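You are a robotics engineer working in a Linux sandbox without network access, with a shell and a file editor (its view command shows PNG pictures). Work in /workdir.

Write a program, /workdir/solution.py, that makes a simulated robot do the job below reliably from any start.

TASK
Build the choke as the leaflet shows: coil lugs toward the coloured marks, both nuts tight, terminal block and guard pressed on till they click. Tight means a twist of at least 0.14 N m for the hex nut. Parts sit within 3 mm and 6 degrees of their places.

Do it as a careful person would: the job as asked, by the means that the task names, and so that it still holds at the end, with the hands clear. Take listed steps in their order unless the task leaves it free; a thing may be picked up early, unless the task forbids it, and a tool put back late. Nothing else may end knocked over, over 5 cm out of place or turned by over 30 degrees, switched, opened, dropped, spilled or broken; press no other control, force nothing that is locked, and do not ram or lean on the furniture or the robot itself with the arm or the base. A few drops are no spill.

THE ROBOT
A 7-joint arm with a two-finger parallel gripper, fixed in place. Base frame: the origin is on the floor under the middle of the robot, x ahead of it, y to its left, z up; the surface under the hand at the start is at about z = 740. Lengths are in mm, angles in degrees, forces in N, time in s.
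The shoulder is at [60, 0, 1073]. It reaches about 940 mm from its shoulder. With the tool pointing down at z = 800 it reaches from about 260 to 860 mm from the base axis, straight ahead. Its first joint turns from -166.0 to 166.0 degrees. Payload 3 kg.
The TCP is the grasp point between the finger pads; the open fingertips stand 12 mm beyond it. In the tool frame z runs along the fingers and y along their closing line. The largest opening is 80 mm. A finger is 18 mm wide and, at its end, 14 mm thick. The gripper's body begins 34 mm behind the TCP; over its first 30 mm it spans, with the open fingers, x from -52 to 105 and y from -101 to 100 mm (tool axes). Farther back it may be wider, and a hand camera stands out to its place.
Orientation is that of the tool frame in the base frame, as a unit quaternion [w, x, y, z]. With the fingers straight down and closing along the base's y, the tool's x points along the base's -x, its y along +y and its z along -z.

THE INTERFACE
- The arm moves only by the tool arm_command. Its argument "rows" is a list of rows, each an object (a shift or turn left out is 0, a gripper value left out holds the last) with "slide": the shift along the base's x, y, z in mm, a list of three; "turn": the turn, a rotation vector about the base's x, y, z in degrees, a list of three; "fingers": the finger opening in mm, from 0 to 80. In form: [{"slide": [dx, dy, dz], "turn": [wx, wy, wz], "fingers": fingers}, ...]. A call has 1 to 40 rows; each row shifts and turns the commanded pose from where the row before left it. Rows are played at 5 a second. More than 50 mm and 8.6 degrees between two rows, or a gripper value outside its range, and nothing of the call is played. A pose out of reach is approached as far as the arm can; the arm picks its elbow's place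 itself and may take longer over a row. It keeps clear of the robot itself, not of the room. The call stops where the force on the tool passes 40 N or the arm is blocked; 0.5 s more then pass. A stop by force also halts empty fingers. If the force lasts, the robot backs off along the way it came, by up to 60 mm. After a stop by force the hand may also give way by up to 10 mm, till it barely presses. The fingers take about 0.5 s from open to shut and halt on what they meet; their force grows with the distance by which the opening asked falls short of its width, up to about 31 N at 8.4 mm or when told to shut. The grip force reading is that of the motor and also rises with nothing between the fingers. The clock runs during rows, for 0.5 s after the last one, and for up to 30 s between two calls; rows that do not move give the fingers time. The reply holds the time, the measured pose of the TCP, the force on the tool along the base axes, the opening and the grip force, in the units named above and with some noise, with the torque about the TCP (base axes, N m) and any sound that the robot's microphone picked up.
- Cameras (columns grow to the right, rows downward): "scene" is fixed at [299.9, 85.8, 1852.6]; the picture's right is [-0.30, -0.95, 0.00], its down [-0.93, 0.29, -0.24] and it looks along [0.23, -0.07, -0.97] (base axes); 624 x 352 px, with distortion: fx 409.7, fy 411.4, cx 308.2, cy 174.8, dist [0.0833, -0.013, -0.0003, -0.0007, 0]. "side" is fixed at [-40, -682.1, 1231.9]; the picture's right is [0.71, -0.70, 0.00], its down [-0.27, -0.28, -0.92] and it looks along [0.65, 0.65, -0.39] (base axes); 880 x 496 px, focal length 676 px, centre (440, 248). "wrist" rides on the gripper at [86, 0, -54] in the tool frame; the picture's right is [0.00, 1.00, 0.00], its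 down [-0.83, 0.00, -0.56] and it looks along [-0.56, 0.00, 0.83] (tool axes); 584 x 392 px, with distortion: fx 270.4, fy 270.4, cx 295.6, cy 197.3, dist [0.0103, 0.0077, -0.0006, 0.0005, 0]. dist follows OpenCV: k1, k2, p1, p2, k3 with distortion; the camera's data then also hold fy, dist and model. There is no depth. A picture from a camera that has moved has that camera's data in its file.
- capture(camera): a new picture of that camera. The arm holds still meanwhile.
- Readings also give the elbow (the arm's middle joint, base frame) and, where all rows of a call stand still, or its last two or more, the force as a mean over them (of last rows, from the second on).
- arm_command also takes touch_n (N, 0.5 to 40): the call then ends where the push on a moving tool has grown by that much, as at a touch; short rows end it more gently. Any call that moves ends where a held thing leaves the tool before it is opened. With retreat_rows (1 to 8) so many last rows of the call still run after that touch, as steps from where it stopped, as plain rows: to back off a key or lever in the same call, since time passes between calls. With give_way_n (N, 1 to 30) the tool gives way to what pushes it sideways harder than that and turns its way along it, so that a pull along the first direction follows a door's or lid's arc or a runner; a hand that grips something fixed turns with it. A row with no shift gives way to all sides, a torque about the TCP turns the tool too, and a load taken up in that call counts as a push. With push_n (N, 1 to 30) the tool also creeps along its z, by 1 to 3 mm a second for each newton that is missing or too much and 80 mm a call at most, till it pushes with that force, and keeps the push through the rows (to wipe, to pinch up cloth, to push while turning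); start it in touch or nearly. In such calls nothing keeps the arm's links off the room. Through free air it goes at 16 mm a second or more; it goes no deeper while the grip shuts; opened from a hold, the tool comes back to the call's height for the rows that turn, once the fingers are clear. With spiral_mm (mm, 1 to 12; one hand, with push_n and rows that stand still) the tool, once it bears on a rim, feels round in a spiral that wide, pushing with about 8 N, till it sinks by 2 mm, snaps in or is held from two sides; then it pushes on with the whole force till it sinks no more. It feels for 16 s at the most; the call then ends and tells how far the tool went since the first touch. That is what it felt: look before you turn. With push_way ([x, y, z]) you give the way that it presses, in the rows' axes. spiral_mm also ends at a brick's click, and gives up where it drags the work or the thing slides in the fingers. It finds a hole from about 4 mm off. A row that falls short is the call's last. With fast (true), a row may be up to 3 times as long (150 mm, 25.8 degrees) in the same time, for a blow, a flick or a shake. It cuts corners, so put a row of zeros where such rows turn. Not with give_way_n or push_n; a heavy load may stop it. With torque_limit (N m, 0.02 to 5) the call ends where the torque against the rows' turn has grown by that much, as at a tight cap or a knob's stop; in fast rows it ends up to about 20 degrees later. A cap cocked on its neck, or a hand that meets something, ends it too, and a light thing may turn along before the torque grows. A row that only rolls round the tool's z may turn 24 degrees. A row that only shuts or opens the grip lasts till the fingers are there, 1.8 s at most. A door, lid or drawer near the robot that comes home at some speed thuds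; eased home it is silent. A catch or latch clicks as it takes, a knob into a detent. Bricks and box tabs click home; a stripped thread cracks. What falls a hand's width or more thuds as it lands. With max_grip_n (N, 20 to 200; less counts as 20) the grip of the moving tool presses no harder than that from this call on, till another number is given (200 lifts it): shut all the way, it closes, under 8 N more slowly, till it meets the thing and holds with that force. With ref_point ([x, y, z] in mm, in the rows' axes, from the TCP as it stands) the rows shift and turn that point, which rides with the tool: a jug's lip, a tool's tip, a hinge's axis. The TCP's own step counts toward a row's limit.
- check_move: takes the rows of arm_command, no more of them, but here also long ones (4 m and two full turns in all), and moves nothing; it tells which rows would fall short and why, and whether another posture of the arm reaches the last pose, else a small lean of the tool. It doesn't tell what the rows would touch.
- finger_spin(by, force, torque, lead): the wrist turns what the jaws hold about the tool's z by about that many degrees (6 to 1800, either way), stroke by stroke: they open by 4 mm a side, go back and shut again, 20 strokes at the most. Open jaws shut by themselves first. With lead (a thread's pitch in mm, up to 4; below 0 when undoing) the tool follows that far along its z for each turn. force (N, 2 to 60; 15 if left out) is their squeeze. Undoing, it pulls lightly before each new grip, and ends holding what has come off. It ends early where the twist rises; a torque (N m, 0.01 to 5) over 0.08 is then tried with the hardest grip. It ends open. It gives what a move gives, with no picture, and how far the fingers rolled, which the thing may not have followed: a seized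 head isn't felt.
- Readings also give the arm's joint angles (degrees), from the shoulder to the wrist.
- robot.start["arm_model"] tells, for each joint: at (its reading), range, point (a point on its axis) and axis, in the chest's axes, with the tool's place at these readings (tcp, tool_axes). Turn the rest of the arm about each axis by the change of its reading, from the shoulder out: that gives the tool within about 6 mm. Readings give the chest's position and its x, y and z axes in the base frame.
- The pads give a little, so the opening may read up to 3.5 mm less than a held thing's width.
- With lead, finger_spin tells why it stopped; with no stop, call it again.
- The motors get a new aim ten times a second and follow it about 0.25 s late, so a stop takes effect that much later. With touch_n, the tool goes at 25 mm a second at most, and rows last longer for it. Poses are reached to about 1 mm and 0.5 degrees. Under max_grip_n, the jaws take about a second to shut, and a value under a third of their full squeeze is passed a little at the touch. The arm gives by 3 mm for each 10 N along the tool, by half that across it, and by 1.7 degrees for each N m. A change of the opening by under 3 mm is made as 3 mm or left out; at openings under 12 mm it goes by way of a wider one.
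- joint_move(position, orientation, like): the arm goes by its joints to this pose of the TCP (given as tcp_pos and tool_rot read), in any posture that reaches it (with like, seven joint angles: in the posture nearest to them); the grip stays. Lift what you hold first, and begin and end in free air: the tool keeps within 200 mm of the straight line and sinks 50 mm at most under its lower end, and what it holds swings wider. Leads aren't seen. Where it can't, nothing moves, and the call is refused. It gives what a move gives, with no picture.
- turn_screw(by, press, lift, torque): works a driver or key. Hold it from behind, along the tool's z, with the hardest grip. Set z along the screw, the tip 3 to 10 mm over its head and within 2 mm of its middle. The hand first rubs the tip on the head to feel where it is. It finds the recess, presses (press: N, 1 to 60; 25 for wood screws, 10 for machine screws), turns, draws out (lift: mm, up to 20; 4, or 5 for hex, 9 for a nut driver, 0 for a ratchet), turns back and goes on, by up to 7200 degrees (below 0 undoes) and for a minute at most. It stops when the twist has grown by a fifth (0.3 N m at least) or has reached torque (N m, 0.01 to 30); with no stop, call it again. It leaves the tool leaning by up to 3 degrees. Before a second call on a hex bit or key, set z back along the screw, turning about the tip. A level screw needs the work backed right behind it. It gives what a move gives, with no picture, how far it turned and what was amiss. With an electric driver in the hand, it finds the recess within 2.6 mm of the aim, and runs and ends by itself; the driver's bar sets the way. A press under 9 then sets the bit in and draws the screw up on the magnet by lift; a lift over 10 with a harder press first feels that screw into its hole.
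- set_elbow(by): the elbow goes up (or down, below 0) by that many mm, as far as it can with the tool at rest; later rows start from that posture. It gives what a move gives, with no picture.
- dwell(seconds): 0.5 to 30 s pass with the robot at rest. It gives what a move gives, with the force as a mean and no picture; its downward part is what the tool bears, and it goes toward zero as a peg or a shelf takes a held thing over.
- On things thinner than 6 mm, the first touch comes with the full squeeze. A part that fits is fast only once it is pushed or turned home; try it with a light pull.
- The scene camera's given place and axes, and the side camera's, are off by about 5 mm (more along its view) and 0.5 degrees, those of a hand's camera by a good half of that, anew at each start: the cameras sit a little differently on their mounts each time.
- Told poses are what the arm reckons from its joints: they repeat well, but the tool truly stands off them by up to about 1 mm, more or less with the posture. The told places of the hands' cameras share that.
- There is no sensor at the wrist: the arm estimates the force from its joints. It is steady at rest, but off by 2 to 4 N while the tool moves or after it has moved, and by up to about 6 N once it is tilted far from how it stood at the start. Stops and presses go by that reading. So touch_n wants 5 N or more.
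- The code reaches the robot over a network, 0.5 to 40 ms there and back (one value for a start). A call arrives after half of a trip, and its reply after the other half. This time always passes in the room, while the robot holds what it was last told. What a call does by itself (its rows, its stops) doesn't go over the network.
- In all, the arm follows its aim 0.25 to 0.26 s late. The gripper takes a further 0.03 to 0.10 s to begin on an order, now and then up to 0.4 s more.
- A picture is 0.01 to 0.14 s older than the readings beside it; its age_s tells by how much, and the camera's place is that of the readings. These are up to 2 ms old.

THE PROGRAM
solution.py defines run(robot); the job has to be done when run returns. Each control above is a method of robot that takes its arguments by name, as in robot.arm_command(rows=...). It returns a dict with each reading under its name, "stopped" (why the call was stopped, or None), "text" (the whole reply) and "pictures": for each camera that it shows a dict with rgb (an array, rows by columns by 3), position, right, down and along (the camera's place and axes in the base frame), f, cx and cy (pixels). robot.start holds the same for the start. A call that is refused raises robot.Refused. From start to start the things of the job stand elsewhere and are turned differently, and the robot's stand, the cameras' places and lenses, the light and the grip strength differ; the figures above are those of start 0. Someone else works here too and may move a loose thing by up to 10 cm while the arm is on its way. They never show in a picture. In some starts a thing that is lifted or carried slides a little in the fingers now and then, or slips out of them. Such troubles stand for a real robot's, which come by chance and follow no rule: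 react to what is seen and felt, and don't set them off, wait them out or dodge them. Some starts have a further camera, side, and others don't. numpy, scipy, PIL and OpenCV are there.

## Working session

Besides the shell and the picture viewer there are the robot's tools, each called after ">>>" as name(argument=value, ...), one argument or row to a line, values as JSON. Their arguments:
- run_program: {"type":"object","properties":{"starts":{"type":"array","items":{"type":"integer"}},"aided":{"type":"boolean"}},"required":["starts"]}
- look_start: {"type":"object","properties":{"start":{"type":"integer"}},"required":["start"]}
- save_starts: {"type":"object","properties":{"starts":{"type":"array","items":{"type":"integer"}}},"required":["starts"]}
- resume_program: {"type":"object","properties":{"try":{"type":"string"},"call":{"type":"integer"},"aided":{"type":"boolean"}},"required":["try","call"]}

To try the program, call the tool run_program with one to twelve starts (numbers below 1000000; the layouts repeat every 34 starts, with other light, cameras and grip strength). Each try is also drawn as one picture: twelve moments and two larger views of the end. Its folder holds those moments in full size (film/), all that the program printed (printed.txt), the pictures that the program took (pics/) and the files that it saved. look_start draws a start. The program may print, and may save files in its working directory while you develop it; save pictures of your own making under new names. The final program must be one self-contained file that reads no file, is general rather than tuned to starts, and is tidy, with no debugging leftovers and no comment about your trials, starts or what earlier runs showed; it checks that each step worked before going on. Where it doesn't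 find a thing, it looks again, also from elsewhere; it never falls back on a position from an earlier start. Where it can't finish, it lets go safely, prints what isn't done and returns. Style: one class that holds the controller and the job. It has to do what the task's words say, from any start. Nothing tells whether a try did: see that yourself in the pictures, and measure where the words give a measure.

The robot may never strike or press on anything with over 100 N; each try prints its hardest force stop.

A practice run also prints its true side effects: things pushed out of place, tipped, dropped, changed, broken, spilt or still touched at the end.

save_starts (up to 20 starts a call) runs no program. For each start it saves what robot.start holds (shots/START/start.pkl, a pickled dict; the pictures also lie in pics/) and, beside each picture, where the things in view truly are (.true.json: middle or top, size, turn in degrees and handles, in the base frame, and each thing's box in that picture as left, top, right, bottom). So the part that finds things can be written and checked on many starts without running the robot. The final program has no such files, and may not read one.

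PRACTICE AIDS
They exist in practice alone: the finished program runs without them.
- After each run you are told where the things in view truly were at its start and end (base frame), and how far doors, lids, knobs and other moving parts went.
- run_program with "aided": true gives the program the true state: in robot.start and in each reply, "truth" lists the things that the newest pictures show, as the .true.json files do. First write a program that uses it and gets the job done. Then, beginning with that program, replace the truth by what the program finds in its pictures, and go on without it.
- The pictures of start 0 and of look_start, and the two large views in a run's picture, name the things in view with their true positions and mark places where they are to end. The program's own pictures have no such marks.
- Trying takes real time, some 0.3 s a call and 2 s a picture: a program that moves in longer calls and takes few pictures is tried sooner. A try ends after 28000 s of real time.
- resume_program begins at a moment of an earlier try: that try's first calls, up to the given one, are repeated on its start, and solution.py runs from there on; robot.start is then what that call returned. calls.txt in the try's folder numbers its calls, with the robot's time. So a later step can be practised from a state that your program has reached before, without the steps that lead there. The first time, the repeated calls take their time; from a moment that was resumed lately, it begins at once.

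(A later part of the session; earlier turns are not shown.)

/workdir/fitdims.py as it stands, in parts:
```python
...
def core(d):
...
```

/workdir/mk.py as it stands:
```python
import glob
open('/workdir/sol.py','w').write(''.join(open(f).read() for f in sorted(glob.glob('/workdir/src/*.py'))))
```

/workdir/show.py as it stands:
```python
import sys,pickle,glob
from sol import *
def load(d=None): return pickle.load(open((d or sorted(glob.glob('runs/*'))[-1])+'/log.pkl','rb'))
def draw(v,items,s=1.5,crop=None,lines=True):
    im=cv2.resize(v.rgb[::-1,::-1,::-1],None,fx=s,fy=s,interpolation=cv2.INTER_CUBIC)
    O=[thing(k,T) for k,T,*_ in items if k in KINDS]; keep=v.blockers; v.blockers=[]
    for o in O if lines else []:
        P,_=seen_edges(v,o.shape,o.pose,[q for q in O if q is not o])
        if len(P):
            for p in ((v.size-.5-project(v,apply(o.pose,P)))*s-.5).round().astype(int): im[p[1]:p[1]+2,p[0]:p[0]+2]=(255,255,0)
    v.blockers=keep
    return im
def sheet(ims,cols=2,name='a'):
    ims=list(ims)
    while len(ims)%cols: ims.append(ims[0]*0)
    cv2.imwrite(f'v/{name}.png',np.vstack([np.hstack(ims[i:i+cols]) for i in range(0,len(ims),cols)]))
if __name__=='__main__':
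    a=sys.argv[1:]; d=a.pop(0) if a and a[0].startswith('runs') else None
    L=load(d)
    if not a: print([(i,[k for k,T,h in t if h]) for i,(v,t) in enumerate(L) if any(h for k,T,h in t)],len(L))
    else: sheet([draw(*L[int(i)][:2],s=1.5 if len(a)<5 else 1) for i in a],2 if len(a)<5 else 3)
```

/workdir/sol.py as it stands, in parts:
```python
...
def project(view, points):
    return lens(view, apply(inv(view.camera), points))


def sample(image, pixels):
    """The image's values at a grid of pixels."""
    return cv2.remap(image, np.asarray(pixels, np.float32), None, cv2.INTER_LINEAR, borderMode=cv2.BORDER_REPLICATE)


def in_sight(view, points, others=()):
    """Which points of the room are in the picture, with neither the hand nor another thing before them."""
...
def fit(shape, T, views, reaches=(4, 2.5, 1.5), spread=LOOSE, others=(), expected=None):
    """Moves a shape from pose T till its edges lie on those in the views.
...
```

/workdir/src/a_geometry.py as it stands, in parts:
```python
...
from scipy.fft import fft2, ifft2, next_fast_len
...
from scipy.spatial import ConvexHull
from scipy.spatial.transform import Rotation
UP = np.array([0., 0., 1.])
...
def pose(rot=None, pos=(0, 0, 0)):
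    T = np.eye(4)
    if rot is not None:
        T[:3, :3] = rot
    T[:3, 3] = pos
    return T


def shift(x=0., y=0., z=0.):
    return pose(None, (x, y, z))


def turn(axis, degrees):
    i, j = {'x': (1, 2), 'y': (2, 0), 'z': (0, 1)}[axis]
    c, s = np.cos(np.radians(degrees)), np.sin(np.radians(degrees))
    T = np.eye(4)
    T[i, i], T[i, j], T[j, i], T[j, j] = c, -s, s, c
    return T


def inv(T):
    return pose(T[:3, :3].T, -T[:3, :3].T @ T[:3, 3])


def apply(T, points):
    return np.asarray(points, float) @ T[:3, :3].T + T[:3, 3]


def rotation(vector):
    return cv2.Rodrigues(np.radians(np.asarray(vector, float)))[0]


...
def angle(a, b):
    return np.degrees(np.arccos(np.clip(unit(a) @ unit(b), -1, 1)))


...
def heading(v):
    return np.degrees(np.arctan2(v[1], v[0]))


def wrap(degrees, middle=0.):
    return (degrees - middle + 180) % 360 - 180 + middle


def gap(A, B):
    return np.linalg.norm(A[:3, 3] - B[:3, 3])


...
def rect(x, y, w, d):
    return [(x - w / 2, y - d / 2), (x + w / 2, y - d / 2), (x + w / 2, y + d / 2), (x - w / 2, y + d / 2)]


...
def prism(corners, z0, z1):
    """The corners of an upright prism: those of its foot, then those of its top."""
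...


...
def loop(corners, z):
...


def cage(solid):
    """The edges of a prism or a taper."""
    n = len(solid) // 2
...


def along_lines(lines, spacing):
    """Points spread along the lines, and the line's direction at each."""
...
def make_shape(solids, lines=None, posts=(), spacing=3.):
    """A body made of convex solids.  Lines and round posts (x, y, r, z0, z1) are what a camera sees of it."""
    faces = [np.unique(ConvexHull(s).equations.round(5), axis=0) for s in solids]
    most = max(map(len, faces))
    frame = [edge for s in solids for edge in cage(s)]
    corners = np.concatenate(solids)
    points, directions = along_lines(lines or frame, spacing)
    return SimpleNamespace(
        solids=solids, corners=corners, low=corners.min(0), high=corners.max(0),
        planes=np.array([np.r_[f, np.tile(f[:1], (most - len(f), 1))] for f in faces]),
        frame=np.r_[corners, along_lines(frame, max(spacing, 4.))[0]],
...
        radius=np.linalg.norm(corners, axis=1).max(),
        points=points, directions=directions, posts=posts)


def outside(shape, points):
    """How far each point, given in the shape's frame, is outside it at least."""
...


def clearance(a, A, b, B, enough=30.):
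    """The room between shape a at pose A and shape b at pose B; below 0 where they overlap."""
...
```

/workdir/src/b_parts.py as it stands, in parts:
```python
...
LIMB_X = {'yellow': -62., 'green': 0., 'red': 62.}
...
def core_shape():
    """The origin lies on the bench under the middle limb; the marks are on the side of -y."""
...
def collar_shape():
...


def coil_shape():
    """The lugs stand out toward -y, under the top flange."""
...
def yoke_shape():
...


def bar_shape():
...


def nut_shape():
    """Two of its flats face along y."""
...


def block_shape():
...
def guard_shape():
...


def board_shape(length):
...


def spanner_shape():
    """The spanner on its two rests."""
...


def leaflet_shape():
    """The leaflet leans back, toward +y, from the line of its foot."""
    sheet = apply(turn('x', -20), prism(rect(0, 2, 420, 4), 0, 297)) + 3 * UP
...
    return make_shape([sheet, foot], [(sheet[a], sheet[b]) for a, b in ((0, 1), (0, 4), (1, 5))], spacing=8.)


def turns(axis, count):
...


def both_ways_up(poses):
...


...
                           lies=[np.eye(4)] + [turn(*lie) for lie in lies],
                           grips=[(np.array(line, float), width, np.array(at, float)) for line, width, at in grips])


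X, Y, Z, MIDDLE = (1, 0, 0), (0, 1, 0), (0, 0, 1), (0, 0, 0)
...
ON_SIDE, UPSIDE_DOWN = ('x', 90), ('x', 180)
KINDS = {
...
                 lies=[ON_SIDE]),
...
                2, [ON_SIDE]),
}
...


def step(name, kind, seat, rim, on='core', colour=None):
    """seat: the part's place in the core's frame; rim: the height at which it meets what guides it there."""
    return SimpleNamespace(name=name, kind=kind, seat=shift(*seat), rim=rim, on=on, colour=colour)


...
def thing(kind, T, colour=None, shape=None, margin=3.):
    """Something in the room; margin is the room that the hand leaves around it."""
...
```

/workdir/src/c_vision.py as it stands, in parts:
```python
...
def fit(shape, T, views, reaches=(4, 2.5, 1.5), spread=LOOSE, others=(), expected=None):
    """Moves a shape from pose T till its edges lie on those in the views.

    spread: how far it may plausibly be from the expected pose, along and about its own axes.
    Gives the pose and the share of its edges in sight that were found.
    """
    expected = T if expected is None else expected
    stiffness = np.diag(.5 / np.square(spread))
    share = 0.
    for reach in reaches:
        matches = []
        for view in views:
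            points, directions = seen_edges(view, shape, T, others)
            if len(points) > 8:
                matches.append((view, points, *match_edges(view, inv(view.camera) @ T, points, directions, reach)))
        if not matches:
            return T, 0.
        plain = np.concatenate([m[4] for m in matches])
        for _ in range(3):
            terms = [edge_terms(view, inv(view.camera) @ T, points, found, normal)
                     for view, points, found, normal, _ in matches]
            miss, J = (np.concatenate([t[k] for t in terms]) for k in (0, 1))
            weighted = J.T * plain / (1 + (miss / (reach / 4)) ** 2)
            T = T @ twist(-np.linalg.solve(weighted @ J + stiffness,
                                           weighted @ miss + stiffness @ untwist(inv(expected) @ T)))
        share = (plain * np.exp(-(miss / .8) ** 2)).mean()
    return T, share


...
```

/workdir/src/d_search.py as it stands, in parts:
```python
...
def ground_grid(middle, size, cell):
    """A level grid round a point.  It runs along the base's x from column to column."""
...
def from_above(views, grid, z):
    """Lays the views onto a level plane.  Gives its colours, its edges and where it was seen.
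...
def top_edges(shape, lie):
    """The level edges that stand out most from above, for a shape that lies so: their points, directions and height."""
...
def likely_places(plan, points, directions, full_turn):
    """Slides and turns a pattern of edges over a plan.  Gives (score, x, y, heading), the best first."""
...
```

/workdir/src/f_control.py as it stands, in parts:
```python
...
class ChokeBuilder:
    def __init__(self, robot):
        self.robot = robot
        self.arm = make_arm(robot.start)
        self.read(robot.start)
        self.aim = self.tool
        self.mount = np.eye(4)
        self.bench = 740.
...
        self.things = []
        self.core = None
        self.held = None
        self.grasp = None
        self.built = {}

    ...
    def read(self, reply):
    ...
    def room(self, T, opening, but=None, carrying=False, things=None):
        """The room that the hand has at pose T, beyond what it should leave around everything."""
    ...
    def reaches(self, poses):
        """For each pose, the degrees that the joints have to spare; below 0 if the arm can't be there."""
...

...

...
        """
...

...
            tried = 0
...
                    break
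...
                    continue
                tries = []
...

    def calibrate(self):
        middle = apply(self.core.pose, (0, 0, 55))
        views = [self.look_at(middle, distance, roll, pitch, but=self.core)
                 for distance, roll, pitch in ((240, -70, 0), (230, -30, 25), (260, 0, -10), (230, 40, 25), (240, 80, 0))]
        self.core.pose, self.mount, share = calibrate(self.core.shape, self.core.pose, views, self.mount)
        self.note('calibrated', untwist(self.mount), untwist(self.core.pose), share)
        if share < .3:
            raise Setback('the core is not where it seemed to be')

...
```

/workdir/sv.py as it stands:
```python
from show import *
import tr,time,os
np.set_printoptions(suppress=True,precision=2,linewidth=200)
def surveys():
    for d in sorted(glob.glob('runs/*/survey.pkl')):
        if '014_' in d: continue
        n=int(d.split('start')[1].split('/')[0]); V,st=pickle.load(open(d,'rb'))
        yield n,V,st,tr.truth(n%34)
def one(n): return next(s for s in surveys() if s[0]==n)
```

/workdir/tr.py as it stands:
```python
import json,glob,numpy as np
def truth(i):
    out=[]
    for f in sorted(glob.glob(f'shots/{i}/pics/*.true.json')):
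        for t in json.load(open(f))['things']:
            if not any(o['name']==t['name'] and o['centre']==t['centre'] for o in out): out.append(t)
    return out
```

```bash
cd /workdir && python3 - <<'E'
s=open('src/a_geometry.py').read()
s=s.replace("from scipy.spatial import ConvexHull","from scipy.optimize import linprog\nfrom scipy.spatial import ConvexHull")
s=s.replace("""        radius=np.linalg.norm(corners, axis=1).max(),
""","""        inner=np.concatenate([.3 * s.mean(0) + .7 * along_lines(cage(s), 3 * spacing)[0] for s in solids]),
        radius=np.linalg.norm(corners, axis=1).max(),
""")
open('src/a_geometry.py','w').write(s)
s=open('src/b_parts.py').read()
s=s.replace("""    foot = rect(0, 90, 420, 180)
    return make_shape([sheet, prism(foot, 0, 3)], loop(foot, 3) + [(sheet[0], sheet[4]), (sheet[1], sheet[5])], spacing=8.)""","""    foot = prism(rect(0, 90, 420, 180), 0, 3)
    return make_shape([sheet, foot], [(sheet[a], sheet[b]) for a, b in ((0, 1), (0, 4), (1, 5))], spacing=8.)""")
a=s.index("def kind(shape"); b=s.index("def step(name")
s=s[:a]+'''def kind(shape, size, alike, paint, grips=(), count=1, lies=(), near=1):
    """size: of its main body; alike: the turns that leave it the same; paint: the least share of each colour on it;
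    grips: (closing line, width, where); lies: the turns, other than upright, in which it can lie still;
    near: so many turns about the vertical look nearly the same."""
    return SimpleNamespace(shape=shape, half=np.array(size) / 2, alike=alike, paint=paint, count=count, near=near,
                           lies=[np.eye(4)] + [turn(*lie) for lie in lies],
                           grips=[(np.array(line, float), width, np.array(at, float)) for line, width, at in grips])


X, Y, Z, MIDDLE = (1, 0, 0), (0, 1, 0), (0, 0, 1), (0, 0, 0)
ONE_WAY, TWO_WAYS, FOUR_WAYS = [np.eye(4)], turns('z', 2), both_ways_up(turns('z', 2))
ON_SIDE, UPSIDE_DOWN = ('x', 90), ('x', 180)
KINDS = {
    'core': kind(core_shape(), (250, 90, 0), ONE_WAY, {}, near=2),
    'long board': kind(board_shape(330), (330, 270, 0), TWO_WAYS, {'grey': .4}),
    'short board': kind(board_shape(300), (300, 270, 0), TWO_WAYS, {'grey': .4}),
    'leaflet': kind(leaflet_shape(), (420, 180, 0), ONE_WAY, {'cream': .4}, near=2),
    'spanner': kind(spanner_shape(), (172, 50, 0), ONE_WAY, {'grey': .4}, near=2),
    'coil': kind(coil_shape(), (48, 50, 46), ONE_WAY, {'cream': .15}, [(Y, 59, (0, -4.5, 17)), (X, 48, (0, 0, 14))],
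                 3, [ON_SIDE, UPSIDE_DOWN, ('x', -90), ('y', 90), ('y', -90)], near=4),
    'collar': kind(collar_shape(), (50, 52, 8), FOUR_WAYS, {'brown': .6}, [(Y, 52, MIDDLE), (X, 50, MIDDLE)], 6, near=4),
    'bar': kind(bar_shape(), (236, 24, 8), TWO_WAYS, {'grey': .4}, [(Y, 24, MIDDLE)], lies=[ON_SIDE, UPSIDE_DOWN]),
    'yoke': kind(yoke_shape(), (146, 24, 22), FOUR_WAYS, {'grey': .4}, [(Y, 24, MIDDLE), (Z, 22, MIDDLE)],
                 lies=[ON_SIDE]),
    'block': kind(block_shape(), (90, 32, 14), TWO_WAYS, {'black': .25}, [(Y, 32, MIDDLE)], lies=[ON_SIDE, UPSIDE_DOWN]),
    'guard': kind(guard_shape(), (90, 33, 15), TWO_WAYS, {'brown': .6}, [(Y, 33, MIDDLE)], lies=[ON_SIDE]),
    'nut': kind(nut_shape(), (14, 14, 12), both_ways_up(turns('z', 6)), {'grey': .3},
                [(T[:3, axis], width, MIDDLE) for axis, width in ((1, 13), (0, 15)) for T in turns('z', 6)[:3]],
                2, [ON_SIDE]),
}


'''+s[b:]
open('src/b_parts.py','w').write(s)
E
cat >> src/d_search.py <<'E'


def colours_at(views, points, others=()):
    """The colours that the views show at points of the room."""
    pixels = [project(view, points[in_sight(view, points, others)]) for view in views]
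    return np.concatenate([sample(v.rgb, p[None])[0] for v, p in zip(views, pixels) if len(p)] + [np.zeros((0, 3))])


def paint_shares(colours, grey):
    """The share that each paint has among some colours.  grey: how the boards look in this light."""
    r, g, b = ((colours + 3) / grey).T
    red, blue = np.log(r / g), np.log(b / g)
    paints = {'grey': (np.abs(red) < .13) & (np.abs(blue) < .22) & (g > .2),
              'cream': (red > -.02) & (red < .2) & (blue < -.03) & (blue > -.4) & (g > .45),
              'black': r + g + b < 1.1,
              'brown': (red > .12) & (blue < -.05),
              'yellow': (red > -.05) & (red < .5) & (blue < -.7),
              'green': red < -.65,
              'red': (red > .75) & (blue > -.45)}
    return {name: hits.sum() / max(len(colours), 1) for name, hits in paints.items()}


def ground_level(ground, points):
    """The height of the bench or the board under each point."""
    levels = np.zeros(len(points))
    for o in ground:
        over = (np.abs(apply(inv(o.pose), points)[:, :2]) < o.shape.high[:2]).all(1)
        levels[over] = np.maximum(levels[over], o.pose[2, 3] + o.shape.high[2])
    return levels


def lay_down(shape, T, ground):
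    """Lets a shape sink and tip from pose T till it rests on the ground."""
    points = apply(T, shape.frame)
    arms = points - T[:3, 3]
    z, a, b = linprog((1, 0, 0), -np.c_[np.ones(len(arms)), arms[:, :2]], arms[:, 2] - ground_level(ground, points),
                      bounds=[(None, None), (-.35, .35), (-.35, .35)]).x
    return pose(rotation(np.degrees([b, -a, 0])) @ T[:3, :3], (*T[:2, 3], z))


def best_views(views, shape, T, count):
    """The nearest of the views that show a fair part of a shape."""
    points = apply(T, shape.inner[::max(1, len(shape.inner) // 20)])
    shares = [in_sight(view, points).mean() for view in views]
    order = sorted(range(len(views)), key=lambda k: gap(views[k].camera, T) / (shares[k] + .01))
    return [views[k] for k in order[:count] if shares[k] > .15]
E
cat > src/d_zfinder.py <<'E'
E
rm src/d_zfinder.py
python3 - <<'E'
s=open('/workdir/src/f_control.py').read()
s=s.replace('''    def calibrate(self):''','''    def judge(self, kind, T, views, but=None, reaches=(5, 3, 2, 1.5)):
        """Fits a thing of some kind to the views, from pose T.  Gives it with the share of its edges that were found.

        The share is 0 where the colours are wrong, or where it would be inside another thing.
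        """
        spec, others = KINDS[kind], self.others(but)
        found = thing(kind, T)
        views = best_views(views, spec.shape, T, 3 if spec.grips else 8)
        shares = paint_shares(colours_at(views, apply(T, spec.shape.inner), others), self.grey)
        rivals = others + (self.ground[1:] if not spec.grips and kind != 'spanner' else [])
        if (not views or any(shares[paint] < least for paint, least in spec.paint.items())
                or any(clearance(spec.shape, T, o.shape, o.pose, 1) < -4 for o in rivals)):
            return found, 0.
        found.pose, share = fit(spec.shape, T, views, reaches, (10, 10, 5, 10, 10, 10) if spec.grips else
                                (30, 30, .05, .01, .01, 10), others)
        if kind == 'coil':
            shares = paint_shares(colours_at(views, apply(found.pose, WINDING), others), self.grey)
            found.colour = max(LIMB_X, key=shares.get)
            share *= shares[found.colour] > .03
        if kind == 'core':
            marks = [paint_shares(colours_at(views, apply(found.pose @ shift(x), MARK)), self.grey)[colour]
                     for colour, x in LIMB_X.items()]
            share *= sorted(marks)[1] > .2
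        return found, share

    def find(self, kind, views, plan_at, count):
        """Searches the views for so many things of a kind, and adds them to what is known."""
        spec, leads = KINDS[kind], []
        for lie in spec.lies:
            points, directions, level = top_edges(spec.shape, lie)
            level += 4 * bool(spec.grips or kind == 'spanner') - apply(lie, spec.shape.corners)[:, 2].min()
            ways = sum((lie @ S @ inv(lie))[2, 2] > .9 for S in spec.alike)
            near = spec.near if abs(lie[2, 2]) > .9 else 1
            tried = 0
            for score, x, y, a in likely_places(plan_at(8 * round(level / 8)), points, directions,
                                                360 / max(ways, near))[:150]:
                if tried > count + 2 or score < .3:
                    break
                if not 200 < np.hypot(x, y) < 1150:
                    continue
                tries = []
                for k in range(max(1, near // ways)):
                    T = shift(x, y, self.bench) @ turn('z', a + k * 360 / near) @ lie
                    if spec.grips or kind == 'spanner':
                        T = lay_down(spec.shape, T, self.ground)
                    tries.append(self.judge(kind, T, views))
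                found, share = max(tries, key=lambda t: t[1])
                tried += share > 0
                if share > .25:
                    leads.append((score + share - .1 * (lie[2, 2] < .9), found))
        for rank, found in sorted(leads, key=lambda lead: -lead[0]):
            if count and all(clearance(found.shape, found.pose, o.shape, o.pose, 1) > -4 for o in self.others()):
                found.rank = rank
                (self.ground if 'board' in kind else self.things).append(found)
                count -= 1
            self.note('lead', kind, found.pose[:3, 3], found.pose[2, 2], rank)

    def calibrate(self):''')
s=s.replace("        self.bench = 740.\n        self.ground = []","""        self.bench = 740.
        self.grey = np.array([130., 127., 121.])
        self.ground = [thing('bench', shift(z=self.bench), shape=BENCH, margin=.6)]""")
open('/workdir/src/f_control.py','w').write(s)
s=open('/workdir/src/b_parts.py').read()
s=s.replace('''def step(name''','''BENCH = make_shape([prism(rect(0, 0, 4000, 4000), -30, 0)], spacing=4000)
WINDING = np.concatenate([along_lines(loop(rect(0, 0, 43, 45), z), 6)[0] for z in (-12, -4, 4)])
MARK = along_lines(loop(rect(0, -37, 26, 8), 5.8), 4)[0]


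def step(name''',1).replace("}\n\n\nBENCH","}\nBENCH")
open('/workdir/src/b_parts.py','w').write(s)
E
python3 mk.py; cat > t2.py <<'E'
from sv import *
from functools import lru_cache
OFF={'core':shift(z=-68),'coil':shift(y=4.5),'bar':shift(z=-3.5),'block':shift(z=-5.5),'nut':turn('z',30)}
class R: pass
class B(ChokeBuilder):
    def note(self,*w):
        if len(sys.argv)>2 and w[1] in sys.argv[2].split(','): print('   ',*w)
ims=[]
for n,V,st,T in surveys():
    if str(n) not in sys.argv[1].split(',') and sys.argv[1]!='all': continue
    r=R(); r.start=st; b=B(r); t0=time.time()
    g=ground_grid((450,0),(1100,1800),2.5); plan=lru_cache(None)(lambda h: from_above(V,g,740+h))
    b.find('core',V,plan,1)
    if not b.things: print(n,'no core'); continue
    b.core=b.things[0]
    b.core.pose,b.mount,sh=calibrate(b.core.shape,b.core.pose,V,b.mount)
    g=ground_grid(b.core.pose[:3,3],(1350,1350),2); plan=lru_cache(None)(lambda h: from_above(V,g,740+h))
    for k in list(KINDS)[1:]:
        b.find(k,V,plan,KINDS[k].count)
        if k=='short board': b.grey=np.median(np.concatenate([colours_at(V,apply(o.pose,o.shape.inner)) for o in b.ground[1:]]),0)
    msg=[]
    for t in T:
        k=t['name'].split()[-1]
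        if k=='board': continue
        P=shift(*t['centre'])@turn('z',t['yaw'])@OFF.get(k,np.eye(4))
        C=[o for o in b.things if o.kind==k and gap(o.pose,P)<12]
        if not C: msg.append(f"MISS {k} {t['centre']} tilt {t['tilt']}"); continue
        o=C[0]; o.ok=1
        tilt=min(angle((o.pose@S)[:3,2],UP) for S in KINDS[k].alike)
        yaw=min(abs(wrap(heading((o.pose@S)[:3,0])-heading(P[:3,0]))) for S in KINDS[k].alike)
        if abs(tilt-t['tilt'])>6 or gap(o.pose,P)>5 or (yaw>6 and t['tilt']<60): msg.append(f"{k} d={gap(o.pose,P):.0f} tilt {tilt:.0f}/{t['tilt']} yaw {yaw:.0f}")
    msg+=[f'FALSE {o.kind} {o.pose[:3,3]} {o.rank:.2f}' for o in b.things if KINDS[o.kind].grips and not hasattr(o,'ok')]
    print(n,f'{time.time()-t0:.1f}s',b.grey,[o.colour for o in b.things if o.colour],[f'{o.kind} {o.rank:.2f}' for o in b.ground[1:]+b.things if not KINDS[o.kind].grips],'min rank',min(round(o.rank,2) for o in b.things if hasattr(o,'ok')));print('   ',msg)
    m=plan(8); im=m.colours[:,:,::-1].clip(0,255).astype(np.uint8).copy()
    for o in b.ground[1:]+b.things:
        for p in ((apply(o.pose,o.shape.points)[:,:2]-g.corner)/g.cell).round().astype(int):
            if (p>=0).all() and (p<g.counts).all(): im[p[1],p[0]]=(255,255,0)
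    ims.append(im[::-1])
sheet(ims[:6],3)
if ims[6:]: sheet(ims[6:],3,'b')
E
python3 t2.py all
```

```text
1 21.0s [125. 122. 118.] ['green', 'yellow', 'green'] ['long board 1.37', 'short board 1.45', 'core 0.95', 'leaflet 1.64', 'spanner 1.18'] min rank 0.95
    ['coil d=2 tilt 180/0 yaw 0', 'coil d=3 tilt 177/0 yaw 180', 'MISS coil [592.0, -402.0, 763.0] tilt 0', 'nut d=1 tilt 2/0 yaw 8', 'FALSE coil [418.03 -44.89 763.51] 1.38']
13 19.4s [145. 150. 152.] ['red', 'red', 'red'] ['long board 1.29', 'short board 1.13', 'core 0.92', 'spanner 1.28'] min rank 0.92
    ['core d=5 tilt 0/0 yaw 0', 'collar d=5 tilt 1/0 yaw 0', 'collar d=5 tilt 0/0 yaw 0', 'MISS coil [368.0, 828.0, 763.0] tilt 0', 'MISS collar [74.0, 783.0, 744.0] tilt 0', 'MISS coil [231.0, 765.0, 771.0] tilt 0', 'MISS collar [390.0, 738.0, 744.0] tilt 0', 'coil d=5 tilt 179/0 yaw 179', 'MISS yoke [646.0, 407.0, 759.0] tilt 0', 'bar d=7 tilt 178/0 yaw 0', 'nut d=2 tilt 4/0 yaw 25', 'MISS block [678.0, 71.0, 759.0] tilt 11', 'FALSE coil [293.02 387.5  762.85] 1.40', 'FALSE coil [292.92 387.04 766.08] 0.90', 'FALSE yoke [-78.06 611.8  756.03] 0.82', 'FALSE block [827.44 346.75 745.17] 0.64']
14 22.5s [140. 134. 125.] ['red', 'green', 'yellow'] ['long board 1.24', 'short board 1.27', 'core 1.05', 'leaflet 1.59', 'spanner 1.20'] min rank 1.05
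    ['coil d=2 tilt 173/9 yaw 0', 'coil d=2 tilt 170/12 yaw 0', 'yoke d=2 tilt 84/12 yaw 0', 'bar d=6 tilt 3/3 yaw 1', 'MISS nut [483.0, -378.0, 754.0] tilt 0', 'MISS nut [401.0, -461.0, 754.0] tilt 0', 'MISS block [390.0, -557.0, 752.0] tilt 0', 'FALSE block [ 632.11 -683.12  751.7 ] 0.93', 'FALSE nut [ 782.88 -401.54  745.66] 1.25', 'FALSE nut [ 586.03 -349.24  752.24] 1.12']
22 22.2s [124. 117. 110.] ['yellow', 'red', 'red'] ['long board 1.30', 'short board 1.32', 'core 1.37', 'leaflet 1.68', 'spanner 1.10'] min rank 1.09
    ['coil d=3 tilt 180/0 yaw 179', 'MISS coil [172.0, 712.0, 768.0] tilt 14', 'nut d=1 tilt 4/0 yaw 8', 'MISS block [653.0, 190.0, 760.0] tilt 0', 'FALSE coil [425.7  610.57 769.56] 1.47', 'FALSE block [931.4  -39.81 751.18] 0.89']
25 21.1s [133.5 131.  123. ] ['red', 'yellow', 'red'] ['long board 1.30', 'short board 1.29', 'core 0.94', 'leaflet 1.55', 'spanner 1.40'] min rank 0.94
    ['coil d=2 tilt 179/0 yaw 180', 'MISS coil [362.0, 492.0, 768.0] tilt 11', 'coil d=0 tilt 179/0 yaw 180', 'FALSE coil [591.09 397.47 762.89] 1.52']
26 24.2s [124. 121. 106.] ['green', 'yellow', 'yellow'] ['long board 1.45', 'short board 1.41', 'core 0.99', 'leaflet 1.67', 'spanner 1.33'] min rank 0.99
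    ['coil d=2 tilt 171/9 yaw 90', 'coil d=2 tilt 172/9 yaw 1', 'MISS coil [687.0, 258.0, 771.0] tilt 0', 'MISS yoke [529.0, -247.0, 759.0] tilt 0', 'MISS nut [604.0, -419.0, 754.0] tilt 0', 'nut d=3 tilt 4/0 yaw 8', 'MISS block [592.0, -254.0, 760.0] tilt 0', 'FALSE coil [773.36 456.73 767.61] 1.40', 'FALSE yoke [785.71 -86.19 739.1 ] 1.37', 'FALSE block [ 863.23 -585.84  751.23] 0.92', 'FALSE nut [ 723.52 -383.69  752.12] 1.25']
28 24.6s [110. 107.  96.] ['yellow', 'yellow', 'green'] ['long board 1.64', 'short board 1.48', 'core 1.09', 'leaflet 1.53', 'spanner 1.21'] min rank 1.01
    ['coil d=5 tilt 180/0 yaw 179', 'collar d=4 tilt 2/0 yaw 89', 'MISS coil [615.0, 337.0, 771.0] tilt 0', 'block d=3 tilt 180/0 yaw 1', 'FALSE coil [709.9  433.35 764.12] 1.49']
29 22.5s [176. 174. 178.] ['green', 'green', 'red'] ['long board 1.64', 'short board 1.54', 'core 1.24', 'leaflet 1.59', 'spanner 1.36'] min rank 1.12
    ['MISS coil [644.0, 478.0, 771.0] tilt 0', 'coil d=3 tilt 169/13 yaw 180', 'coil d=3 tilt 176/0 yaw 0', 'nut d=2 tilt 2/0 yaw 15', 'FALSE coil [377.52 515.43 769.33] 1.40']
30 19.0s [113. 112. 105.] ['green', 'red', 'green'] ['long board 1.39', 'short board 1.32', 'core 1.04', 'leaflet 1.66', 'spanner 1.32'] min rank 1.04
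    ['MISS coil [166.0, 765.0, 768.0] tilt 11', 'coil d=1 tilt 180/0 yaw 180', 'FALSE coil [467.04 479.45 763.41] 1.51']
32 19.0s [115. 117. 112.] ['red', 'green', 'red'] ['long board 1.45', 'short board 1.35', 'core 1.00', 'leaflet 1.43', 'spanner 1.34'] min rank 1.0
    ['MISS coil [388.0, 366.0, 771.0] tilt 0', 'nut d=1 tilt 16/0 yaw 13', 'FALSE coil [591.11  66.48 765.22] 1.45']
4 16.1s [147. 142. 127.] ['red', 'red', 'green'] ['long board 1.05', 'short board 1.36', 'core 0.89', 'spanner 1.28'] min rank 0.83
    ['collar d=8 tilt 1/0 yaw 0', 'MISS coil [524.0, 604.0, 763.0] tilt 0', 'coil d=2 tilt 178/0 yaw 180', 'coil d=2 tilt 180/0 yaw 0', 'MISS bar [803.0, 213.0, 755.0] tilt 0', 'MISS nut [835.0, 306.0, 746.0] tilt 0', 'block d=12 tilt 176/8 yaw 4', 'FALSE coil [352.25 808.68 763.42] 1.50', 'FALSE bar [516.55 360.76 740.4 ] 1.02', 'FALSE nut [591.76 308.48 748.78] 1.08']
8 18.4s [137.  126.5 114. ] ['green', 'green', 'yellow'] ['long board 1.40', 'short board 1.39', 'core 0.84', 'leaflet 1.72', 'spanner 1.25'] min rank 0.84
    ['collar d=2 tilt 9/0 yaw 2', 'coil d=2 tilt 179/0 yaw 179', 'MISS coil [365.0, 601.0, 771.0] tilt 0', 'nut d=2 tilt 1/0 yaw 12', 'MISS block [663.0, 141.0, 760.0] tilt 0', 'FALSE coil [508.77 467.56 763.18] 1.49', 'FALSE block [998.32  97.81 752.13] 0.87']
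```

```bash
cd /workdir && python3 - <<'E'
s=open('src/f_control.py').read()
a=s.index("    def judge("); b=s.index("    def calibrate(self):")
s=s[:a]+'''    def measure(self, kind, T, views, but=None, reaches=(5, 3, 2, 1.5)):
        """Fits a thing of some kind to the views, from pose T and from the turns of it that look nearly the same."""
        spec, others = KINDS[kind], self.others(but)
        views = best_views(views, spec.shape, T, 3 if spec.grips else 8)
        spread = (10, 10, 5, 10, 10, 10) if spec.grips else (30, 30, .05, .01, .01, 10)
        first = fit(spec.shape, T, views, reaches, spread, others)
        fits = [first] + [fit(spec.shape, first.pose @ turn('z', a), views, reaches[1:], spread, others)
                          for a in spec.near if first.share > .15 and abs(T[2, 2]) > .8]
        if kind == 'core':
            for f in fits:
                marks = [paint_shares(colours_at(views, apply(f.pose @ shift(x), MARK)), self.grey)[colour]
                         for colour, x in LIMB_X.items()]
                f.share, f.proof = np.array([f.share, f.proof]) * (sorted(marks)[1] > .2)
        best = max(fits, key=lambda f: f.proof)
        found = thing(kind, best.pose)
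        found.share, found.proof = best.share, best.proof
        if kind == 'coil':
            shares = paint_shares(colours_at(views, apply(found.pose, WINDING), others), self.grey)
            found.colour = max(LIMB_X, key=shares.get) if max(shares[c] for c in LIMB_X) > .03 else None
        return found

    def taken(self, kind, T):
        """Whether a thing of this kind at pose T would be inside something that is known."""
        points = apply(T, KINDS[kind].shape.inner)
        rivals = self.others() + (self.ground[1:] if 'board' in kind or kind == 'leaflet' else [])
        return any((outside(o.shape, apply(inv(o.pose), points)) < -.5).mean() > .1 for o in rivals
                   if gap(o.pose, T) < o.shape.radius + KINDS[kind].shape.radius)

    def leads(self, kind, lie, views, plan_at, most):
        """The likeliest things of a kind that the views show lying in a certain way."""
        spec, found = KINDS[kind], []
        raised = bool(spec.grips) or kind == 'spanner'
        points, directions, level = top_edges(spec.shape, lie)
        rest = -apply(lie, spec.shape.corners)[:, 2].min()
        plan = plan_at(8 * round((level + rest + 4 * raised) / 8))
        ways = sum((lie @ S @ inv(lie))[2, 2] > .9 for S in spec.alike) * (len(spec.near) + 1) ** (abs(lie[2, 2]) > .8)
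        for score, x, y, a in likely_places(plan, points, directions, 360 / ways)[:150]:
            if len(found) == most or score < .3:
                break
            z = ground_level(self.ground, np.array([[x, y, 0]]))[0] if raised else self.bench
            T = shift(x, y, z + rest) @ turn('z', a) @ lie
            cells = (apply(T, spec.shape.inner)[None, :, :2] - plan.grid.corner) / plan.grid.cell
            shares = paint_shares(sample(plan.colours, cells)[0], self.grey)
            if (200 < np.hypot(x, y) < 1150 and all(shares[paint] >= least for paint, least in spec.paint.items())
                    and not self.taken(kind, T)):
                found.append(self.measure(kind, lay_down(spec.shape, T, self.ground) if raised else T, views))
                found[-1].rank = score + found[-1].share
                self.note('lead', kind, found[-1].pose[:3, 3], found[-1].pose[2, 2], score, found[-1].share, found[-1].proof)
            else:
                self.note('no lead', kind, T[:3, 3], score, [shares[paint] for paint in spec.paint])
        return [o for o in found if o.share > .25]

    def find(self, kind, views, plan_at, count):
        """Searches the views for so many things of a kind, and adds them to what is known."""
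        lies = KINDS[kind].lies[:2 if kind in ('nut', 'yoke') else 1]
        leads = [o for lie in lies for o in self.leads(kind, lie, views, plan_at, count + (6 if kind == 'nut' else 2))]
        for found in sorted(leads, key=lambda o: -o.rank):
            if count and not self.taken(kind, found.pose):
                (self.ground if 'board' in kind else self.things).append(found)
                count -= 1

'''+s[b:]
open('src/f_control.py','w').write(s)
s=open('src/c_vision.py').read()
s=s.replace("""    Gives the pose and the share of its edges in sight that were found.
""","""    Gives the pose, the share of its edges in sight that were found, and how much they speak for that pose.
""")
s=s.replace("    share = 0.\n    for reach in reaches:","    for reach in reaches:")
s=s.replace("            return T, 0.\n","            return SimpleNamespace(pose=T, share=0., proof=0.)\n")
s=s.replace("""        share = (plain * np.exp(-(miss / .8) ** 2)).mean()
    return T, share
""","""    hits = plain * np.exp(-(miss / .8) ** 2)
    return SimpleNamespace(pose=T, share=hits.mean(), proof=(hits - .25).sum())
""")
open('src/c_vision.py','w').write(s)
s=open('src/b_parts.py').read()
s=s.replace("near=1):","near=()):").replace("near: so many turns about the vertical look nearly the same.","near: the turns about its z after which it looks nearly the same.")
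s=s.replace("(0, 0, 14))],\n                 3, [ON_SIDE, UPSIDE_DOWN, ('x', -90), ('y', 90), ('y', -90)], near=4)","(0, 0, 14))],\n                 3, [ON_SIDE, UPSIDE_DOWN, ('x', -90), ('y', 90), ('y', -90)], (90, 180, 270))")
s=s.replace("6, near=4)","6, near=(90,))").replace("near=2","near=(180,)")
open('src/b_parts.py','w').write(s)
s=open('src/d_search.py').read()
s=s.replace("'black': r + g + b < 1.1,","'black': (r + g + b < 1.6) & (np.abs(red) < .2),")
open('src/d_search.py','w').write(s)
E
python3 mk.py; python3 t2.py all
```

```text
1 6.5s [125. 122. 118.] ['yellow', 'green'] ['long board 1.36', 'short board 1.45', 'core 0.98', 'leaflet 0.94', 'spanner 1.18'] min rank 0.98
    ['MISS coil [592.0, -402.0, 763.0] tilt 0', 'nut d=1 tilt 2/0 yaw 8', 'MISS nut [12.0, -668.0, 754.0] tilt 0', 'FALSE nut [ 662.13 -791.74  742.66] 1.29']
13 6.1s [145. 150. 152.] ['red'] ['long board 1.29', 'short board 1.13', 'core 0.92', 'spanner 1.28'] min rank 0.92
    ['core d=5 tilt 0/0 yaw 0', 'collar d=5 tilt 1/0 yaw 0', 'collar d=5 tilt 0/0 yaw 0', 'MISS coil [368.0, 828.0, 763.0] tilt 0', 'MISS collar [74.0, 783.0, 744.0] tilt 0', 'MISS coil [231.0, 765.0, 771.0] tilt 0', 'MISS collar [390.0, 738.0, 744.0] tilt 0', 'MISS yoke [646.0, 407.0, 759.0] tilt 0', 'MISS bar [845.0, 389.0, 747.0] tilt 0', 'nut d=2 tilt 3/0 yaw 25', 'MISS block [678.0, 71.0, 759.0] tilt 11', 'FALSE coil [665.27  60.66 755.37] 0.63', 'FALSE bar [843.57 371.24 753.84] 1.23', 'FALSE yoke [-77.92 611.53 756.49] 0.92']
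14 7.2s [140. 134. 125.] ['yellow', 'red', 'green'] ['long board 1.24', 'short board 1.27', 'core 1.05', 'leaflet 1.12', 'spanner 1.20'] min rank 1.05
    ['yoke d=2 tilt 84/12 yaw 0', 'bar d=6 tilt 3/3 yaw 1', 'MISS nut [483.0, -378.0, 754.0] tilt 0', 'FALSE nut [942.5  137.19 746.21] 1.28']
22 6.8s [124. 117. 110.] ['red', 'yellow', 'green'] ['long board 1.30', 'short board 1.32', 'core 1.37', 'spanner 1.10'] min rank 1.24
    ['MISS collar [472.0, 750.0, 744.0] tilt 0', 'MISS nut [728.0, 312.0, 754.0] tilt 0', 'FALSE nut [545.07 720.36 745.31] 1.15']
25 6.2s [133.5 131.  123. ] ['red', 'yellow', 'green'] ['long board 1.29', 'short board 1.29', 'core 0.97', 'spanner 1.40'] min rank 0.97
    []
26 6.0s [124. 121. 106.] ['green', 'yellow', 'red'] ['long board 1.44', 'short board 1.41', 'core 1.02', 'spanner 1.33'] min rank 1.02
    ['MISS nut [604.0, -419.0, 754.0] tilt 0', 'nut d=2 tilt 4/0 yaw 8', 'FALSE nut [1086.62  132.94  746.02] 1.07']
28 6.5s [110. 107.  96.] ['yellow', 'green', 'red'] ['long board 1.65', 'short board 1.49', 'core 1.09', 'spanner 1.21'] min rank 1.09
    ['MISS collar [615.0, 638.0, 744.0] tilt 0']
29 6.5s [176. 174. 178.] ['green', 'red', 'yellow'] ['long board 1.64', 'short board 1.54', 'core 1.25', 'leaflet 0.85', 'spanner 1.36'] min rank 0.89
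    ['coil d=2 tilt 4/0 yaw 179', 'MISS nut [467.0, -189.0, 754.0] tilt 0', 'FALSE nut [1003.96  234.72  745.56] 1.15']
30 6.1s [113. 112. 105.] ['green', 'red', 'yellow'] ['long board 1.39', 'short board 1.31', 'core 1.02', 'spanner 1.32'] min rank 1.02
    ['MISS nut [445.0, 58.0, 746.0] tilt 90', 'FALSE nut [811.33 633.6  751.1 ] 1.33']
32 6.2s [115. 117. 112.] ['red', 'green', 'yellow'] ['long board 1.45', 'short board 1.35', 'core 1.03', 'spanner 1.34'] min rank 1.03
    ['MISS nut [478.0, -372.0, 754.0] tilt 0', 'FALSE nut [ 339.86 -308.33  754.83] 1.55']
4 5.9s [147. 141. 126.] ['red', 'green'] ['long board 1.02', 'short board 1.05', 'core 0.89', 'spanner 1.27'] min rank 0.89
    ['collar d=8 tilt 1/0 yaw 0', 'collar d=4 tilt 10/0 yaw 1', 'MISS coil [524.0, 604.0, 763.0] tilt 0', 'MISS bar [803.0, 213.0, 755.0] tilt 0', 'MISS nut [835.0, 306.0, 746.0] tilt 0', 'MISS block [754.0, -61.0, 758.0] tilt 8', 'FALSE bar [616.86  -0.27 752.26] 0.76', 'FALSE block [742.98 -50.3  751.47] 0.76', 'FALSE nut [718.22 321.75 749.2 ] 0.97']
8 6.3s [137.  126.5 114. ] ['green', 'yellow', 'red'] ['long board 1.40', 'short board 1.39', 'core 0.83', 'leaflet 1.10', 'spanner 1.25'] min rank 0.83
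    ['collar d=2 tilt 6/0 yaw 88', 'nut d=2 tilt 1/0 yaw 12']
```

```bash
cd /workdir && python3 - <<'E'
s=open('src/f_control.py').read()
s=s.replace("""            cells = (apply(T""","""            if kind == 'leaflet' and T[:2, 1] @ (x, y) < 0:
                T = T @ turn('z', 180)
            cells = (apply(T""")
open('src/f_control.py','w').write(s)
E
python3 mk.py; python3 t2.py all nut | grep -v "no lead" | cut -c1-330 | python3 -c "
import sys,re
for l in sys.stdin:
    print(re.sub(r'(\d\.\d\d)\d+',r'\1',l),end='')
" | grep -v "^    lead" ; cat > t3.py <<'E'
from sv import *
ims=[]
for n,V,st,T in surveys():
    if n in (4,13): continue
    for t in T:
        if 'nut' in t['name']:
            W=best_views(V,KINDS['nut'].shape,shift(*t['centre']),3); row=[]
            for v in W:
                p=project(v,np.array(t['centre'])[None])[0]
                row.append(cv2.resize(cv2.getRectSubPix(v.rgb[...,::-1].copy(),(28,28),tuple(p)),None,fx=4,fy=4,interpolation=cv2.INTER_CUBIC))
            while len(row)<3: row.append(np.zeros((112,112,3),np.uint8))
            im=np.hstack(row); cv2.putText(im,str(n),(2,14),0,.5,(0,255,255)); ims.append(im)
sheet(ims,4)
E
python3 t3.py
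```

```text
1 6.5s [125. 122. 118.] ['green', 'red', 'yellow'] ['long board 1.36', 'short board 1.45', 'core 0.98', 'leaflet 1.64', 'spanner 1.18'] min rank 0.98
    ['nut d=1 tilt 2/0 yaw 8']
13 6.1s [145. 150. 152.] ['red'] ['long board 1.29', 'short board 1.13', 'core 0.92', 'spanner 1.28'] min rank 0.92
    ['core d=5 tilt 0/0 yaw 0', 'collar d=5 tilt 1/0 yaw 0', 'collar d=5 tilt 0/0 yaw 0', 'MISS coil [368.0, 828.0, 763.0] tilt 0', 'MISS collar [74.0, 783.0, 744.0] tilt 0', 'MISS coil [231.0, 765.0, 771.0] tilt 0', 'MISS collar [390.0, 738.0, 744.0] tilt 0', 'MISS yoke [646.0, 407.0, 759.0] tilt 0', 'MISS bar [845.0, 389.0, 74
14 6.2s [140. 134. 125.] ['yellow', 'red', 'green'] ['long board 1.24', 'short board 1.27', 'core 1.05', 'leaflet 1.59', 'spanner 1.20'] min rank 1.05
    ['yoke d=2 tilt 84/12 yaw 0', 'bar d=6 tilt 3/3 yaw 1']
22 6.3s [124. 117. 110.] ['red', 'yellow', 'green'] ['long board 1.30', 'short board 1.32', 'core 1.37', 'leaflet 1.69', 'spanner 1.10'] min rank 1.09
    ['MISS collar [472.0, 750.0, 744.0] tilt 0', 'nut d=1 tilt 4/0 yaw 8']
25 6.4s [133.5 131.  123. ] ['yellow', 'green'] ['long board 1.29', 'short board 1.29', 'core 0.97', 'leaflet 1.61', 'spanner 1.40'] min rank 0.97
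    ['MISS coil [588.0, 401.0, 763.0] tilt 0', 'FALSE coil [705.77 389.42 763.  ] 0.76']
26 6.4s [124. 121. 106.] ['green', 'yellow', 'red'] ['long board 1.44', 'short board 1.41', 'core 1.02', 'leaflet 1.67', 'spanner 1.33'] min rank 1.02
    ['MISS nut [604.0, -419.0, 754.0] tilt 0', 'nut d=2 tilt 4/0 yaw 8', 'FALSE nut [438.43 330.13 758.01] 0.82']
28 6.9s [110. 107.  96.] ['yellow', 'green', 'red'] ['long board 1.65', 'short board 1.49', 'core 1.09', 'leaflet 1.53', 'spanner 1.21'] min rank 1.09
    ['MISS collar [615.0, 638.0, 744.0] tilt 0']
29 6.9s [176. 174. 178.] ['green', 'red', 'yellow'] ['long board 1.64', 'short board 1.54', 'core 1.25', 'leaflet 1.58', 'spanner 1.36'] min rank 0.89
    ['coil d=2 tilt 4/0 yaw 179', 'nut d=2 tilt 2/0 yaw 17']
30 7.3s [113. 112. 105.] ['green', 'red', 'yellow'] ['long board 1.39', 'short board 1.31', 'core 1.02', 'leaflet 1.66', 'spanner 1.32'] min rank 1.02
    []
32 7.8s [115. 117. 112.] ['red', 'green', 'yellow'] ['long board 1.45', 'short board 1.35', 'core 1.03', 'leaflet 1.43', 'spanner 1.34'] min rank 1.03
    ['MISS nut [478.0, -372.0, 754.0] tilt 0', 'FALSE nut [ 339.86 -308.33  754.83] 1.55']
4 7.1s [147. 141. 126.] ['red', 'green'] ['long board 1.02', 'short board 1.05', 'core 0.89', 'spanner 1.27'] min rank 0.89
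    ['collar d=8 tilt 1/0 yaw 0', 'collar d=4 tilt 10/0 yaw 1', 'MISS coil [524.0, 604.0, 763.0] tilt 0', 'MISS bar [803.0, 213.0, 755.0] tilt 0', 'MISS nut [835.0, 306.0, 746.0] tilt 0', 'MISS block [754.0, -61.0, 758.0] tilt 8', 'FALSE bar [616.86  -0.27 752.26] 0.76', 'FALSE block [742.98 -50.3  751.47] 0.76', 'FALSE nut [718
8 7.7s [137.  126.5 114. ] ['green', 'yellow', 'red'] ['long board 1.40', 'short board 1.39', 'core 0.83', 'leaflet 1.72', 'spanner 1.25'] min rank 0.83
    ['collar d=2 tilt 6/0 yaw 88', 'nut d=2 tilt 1/0 yaw 12']
```

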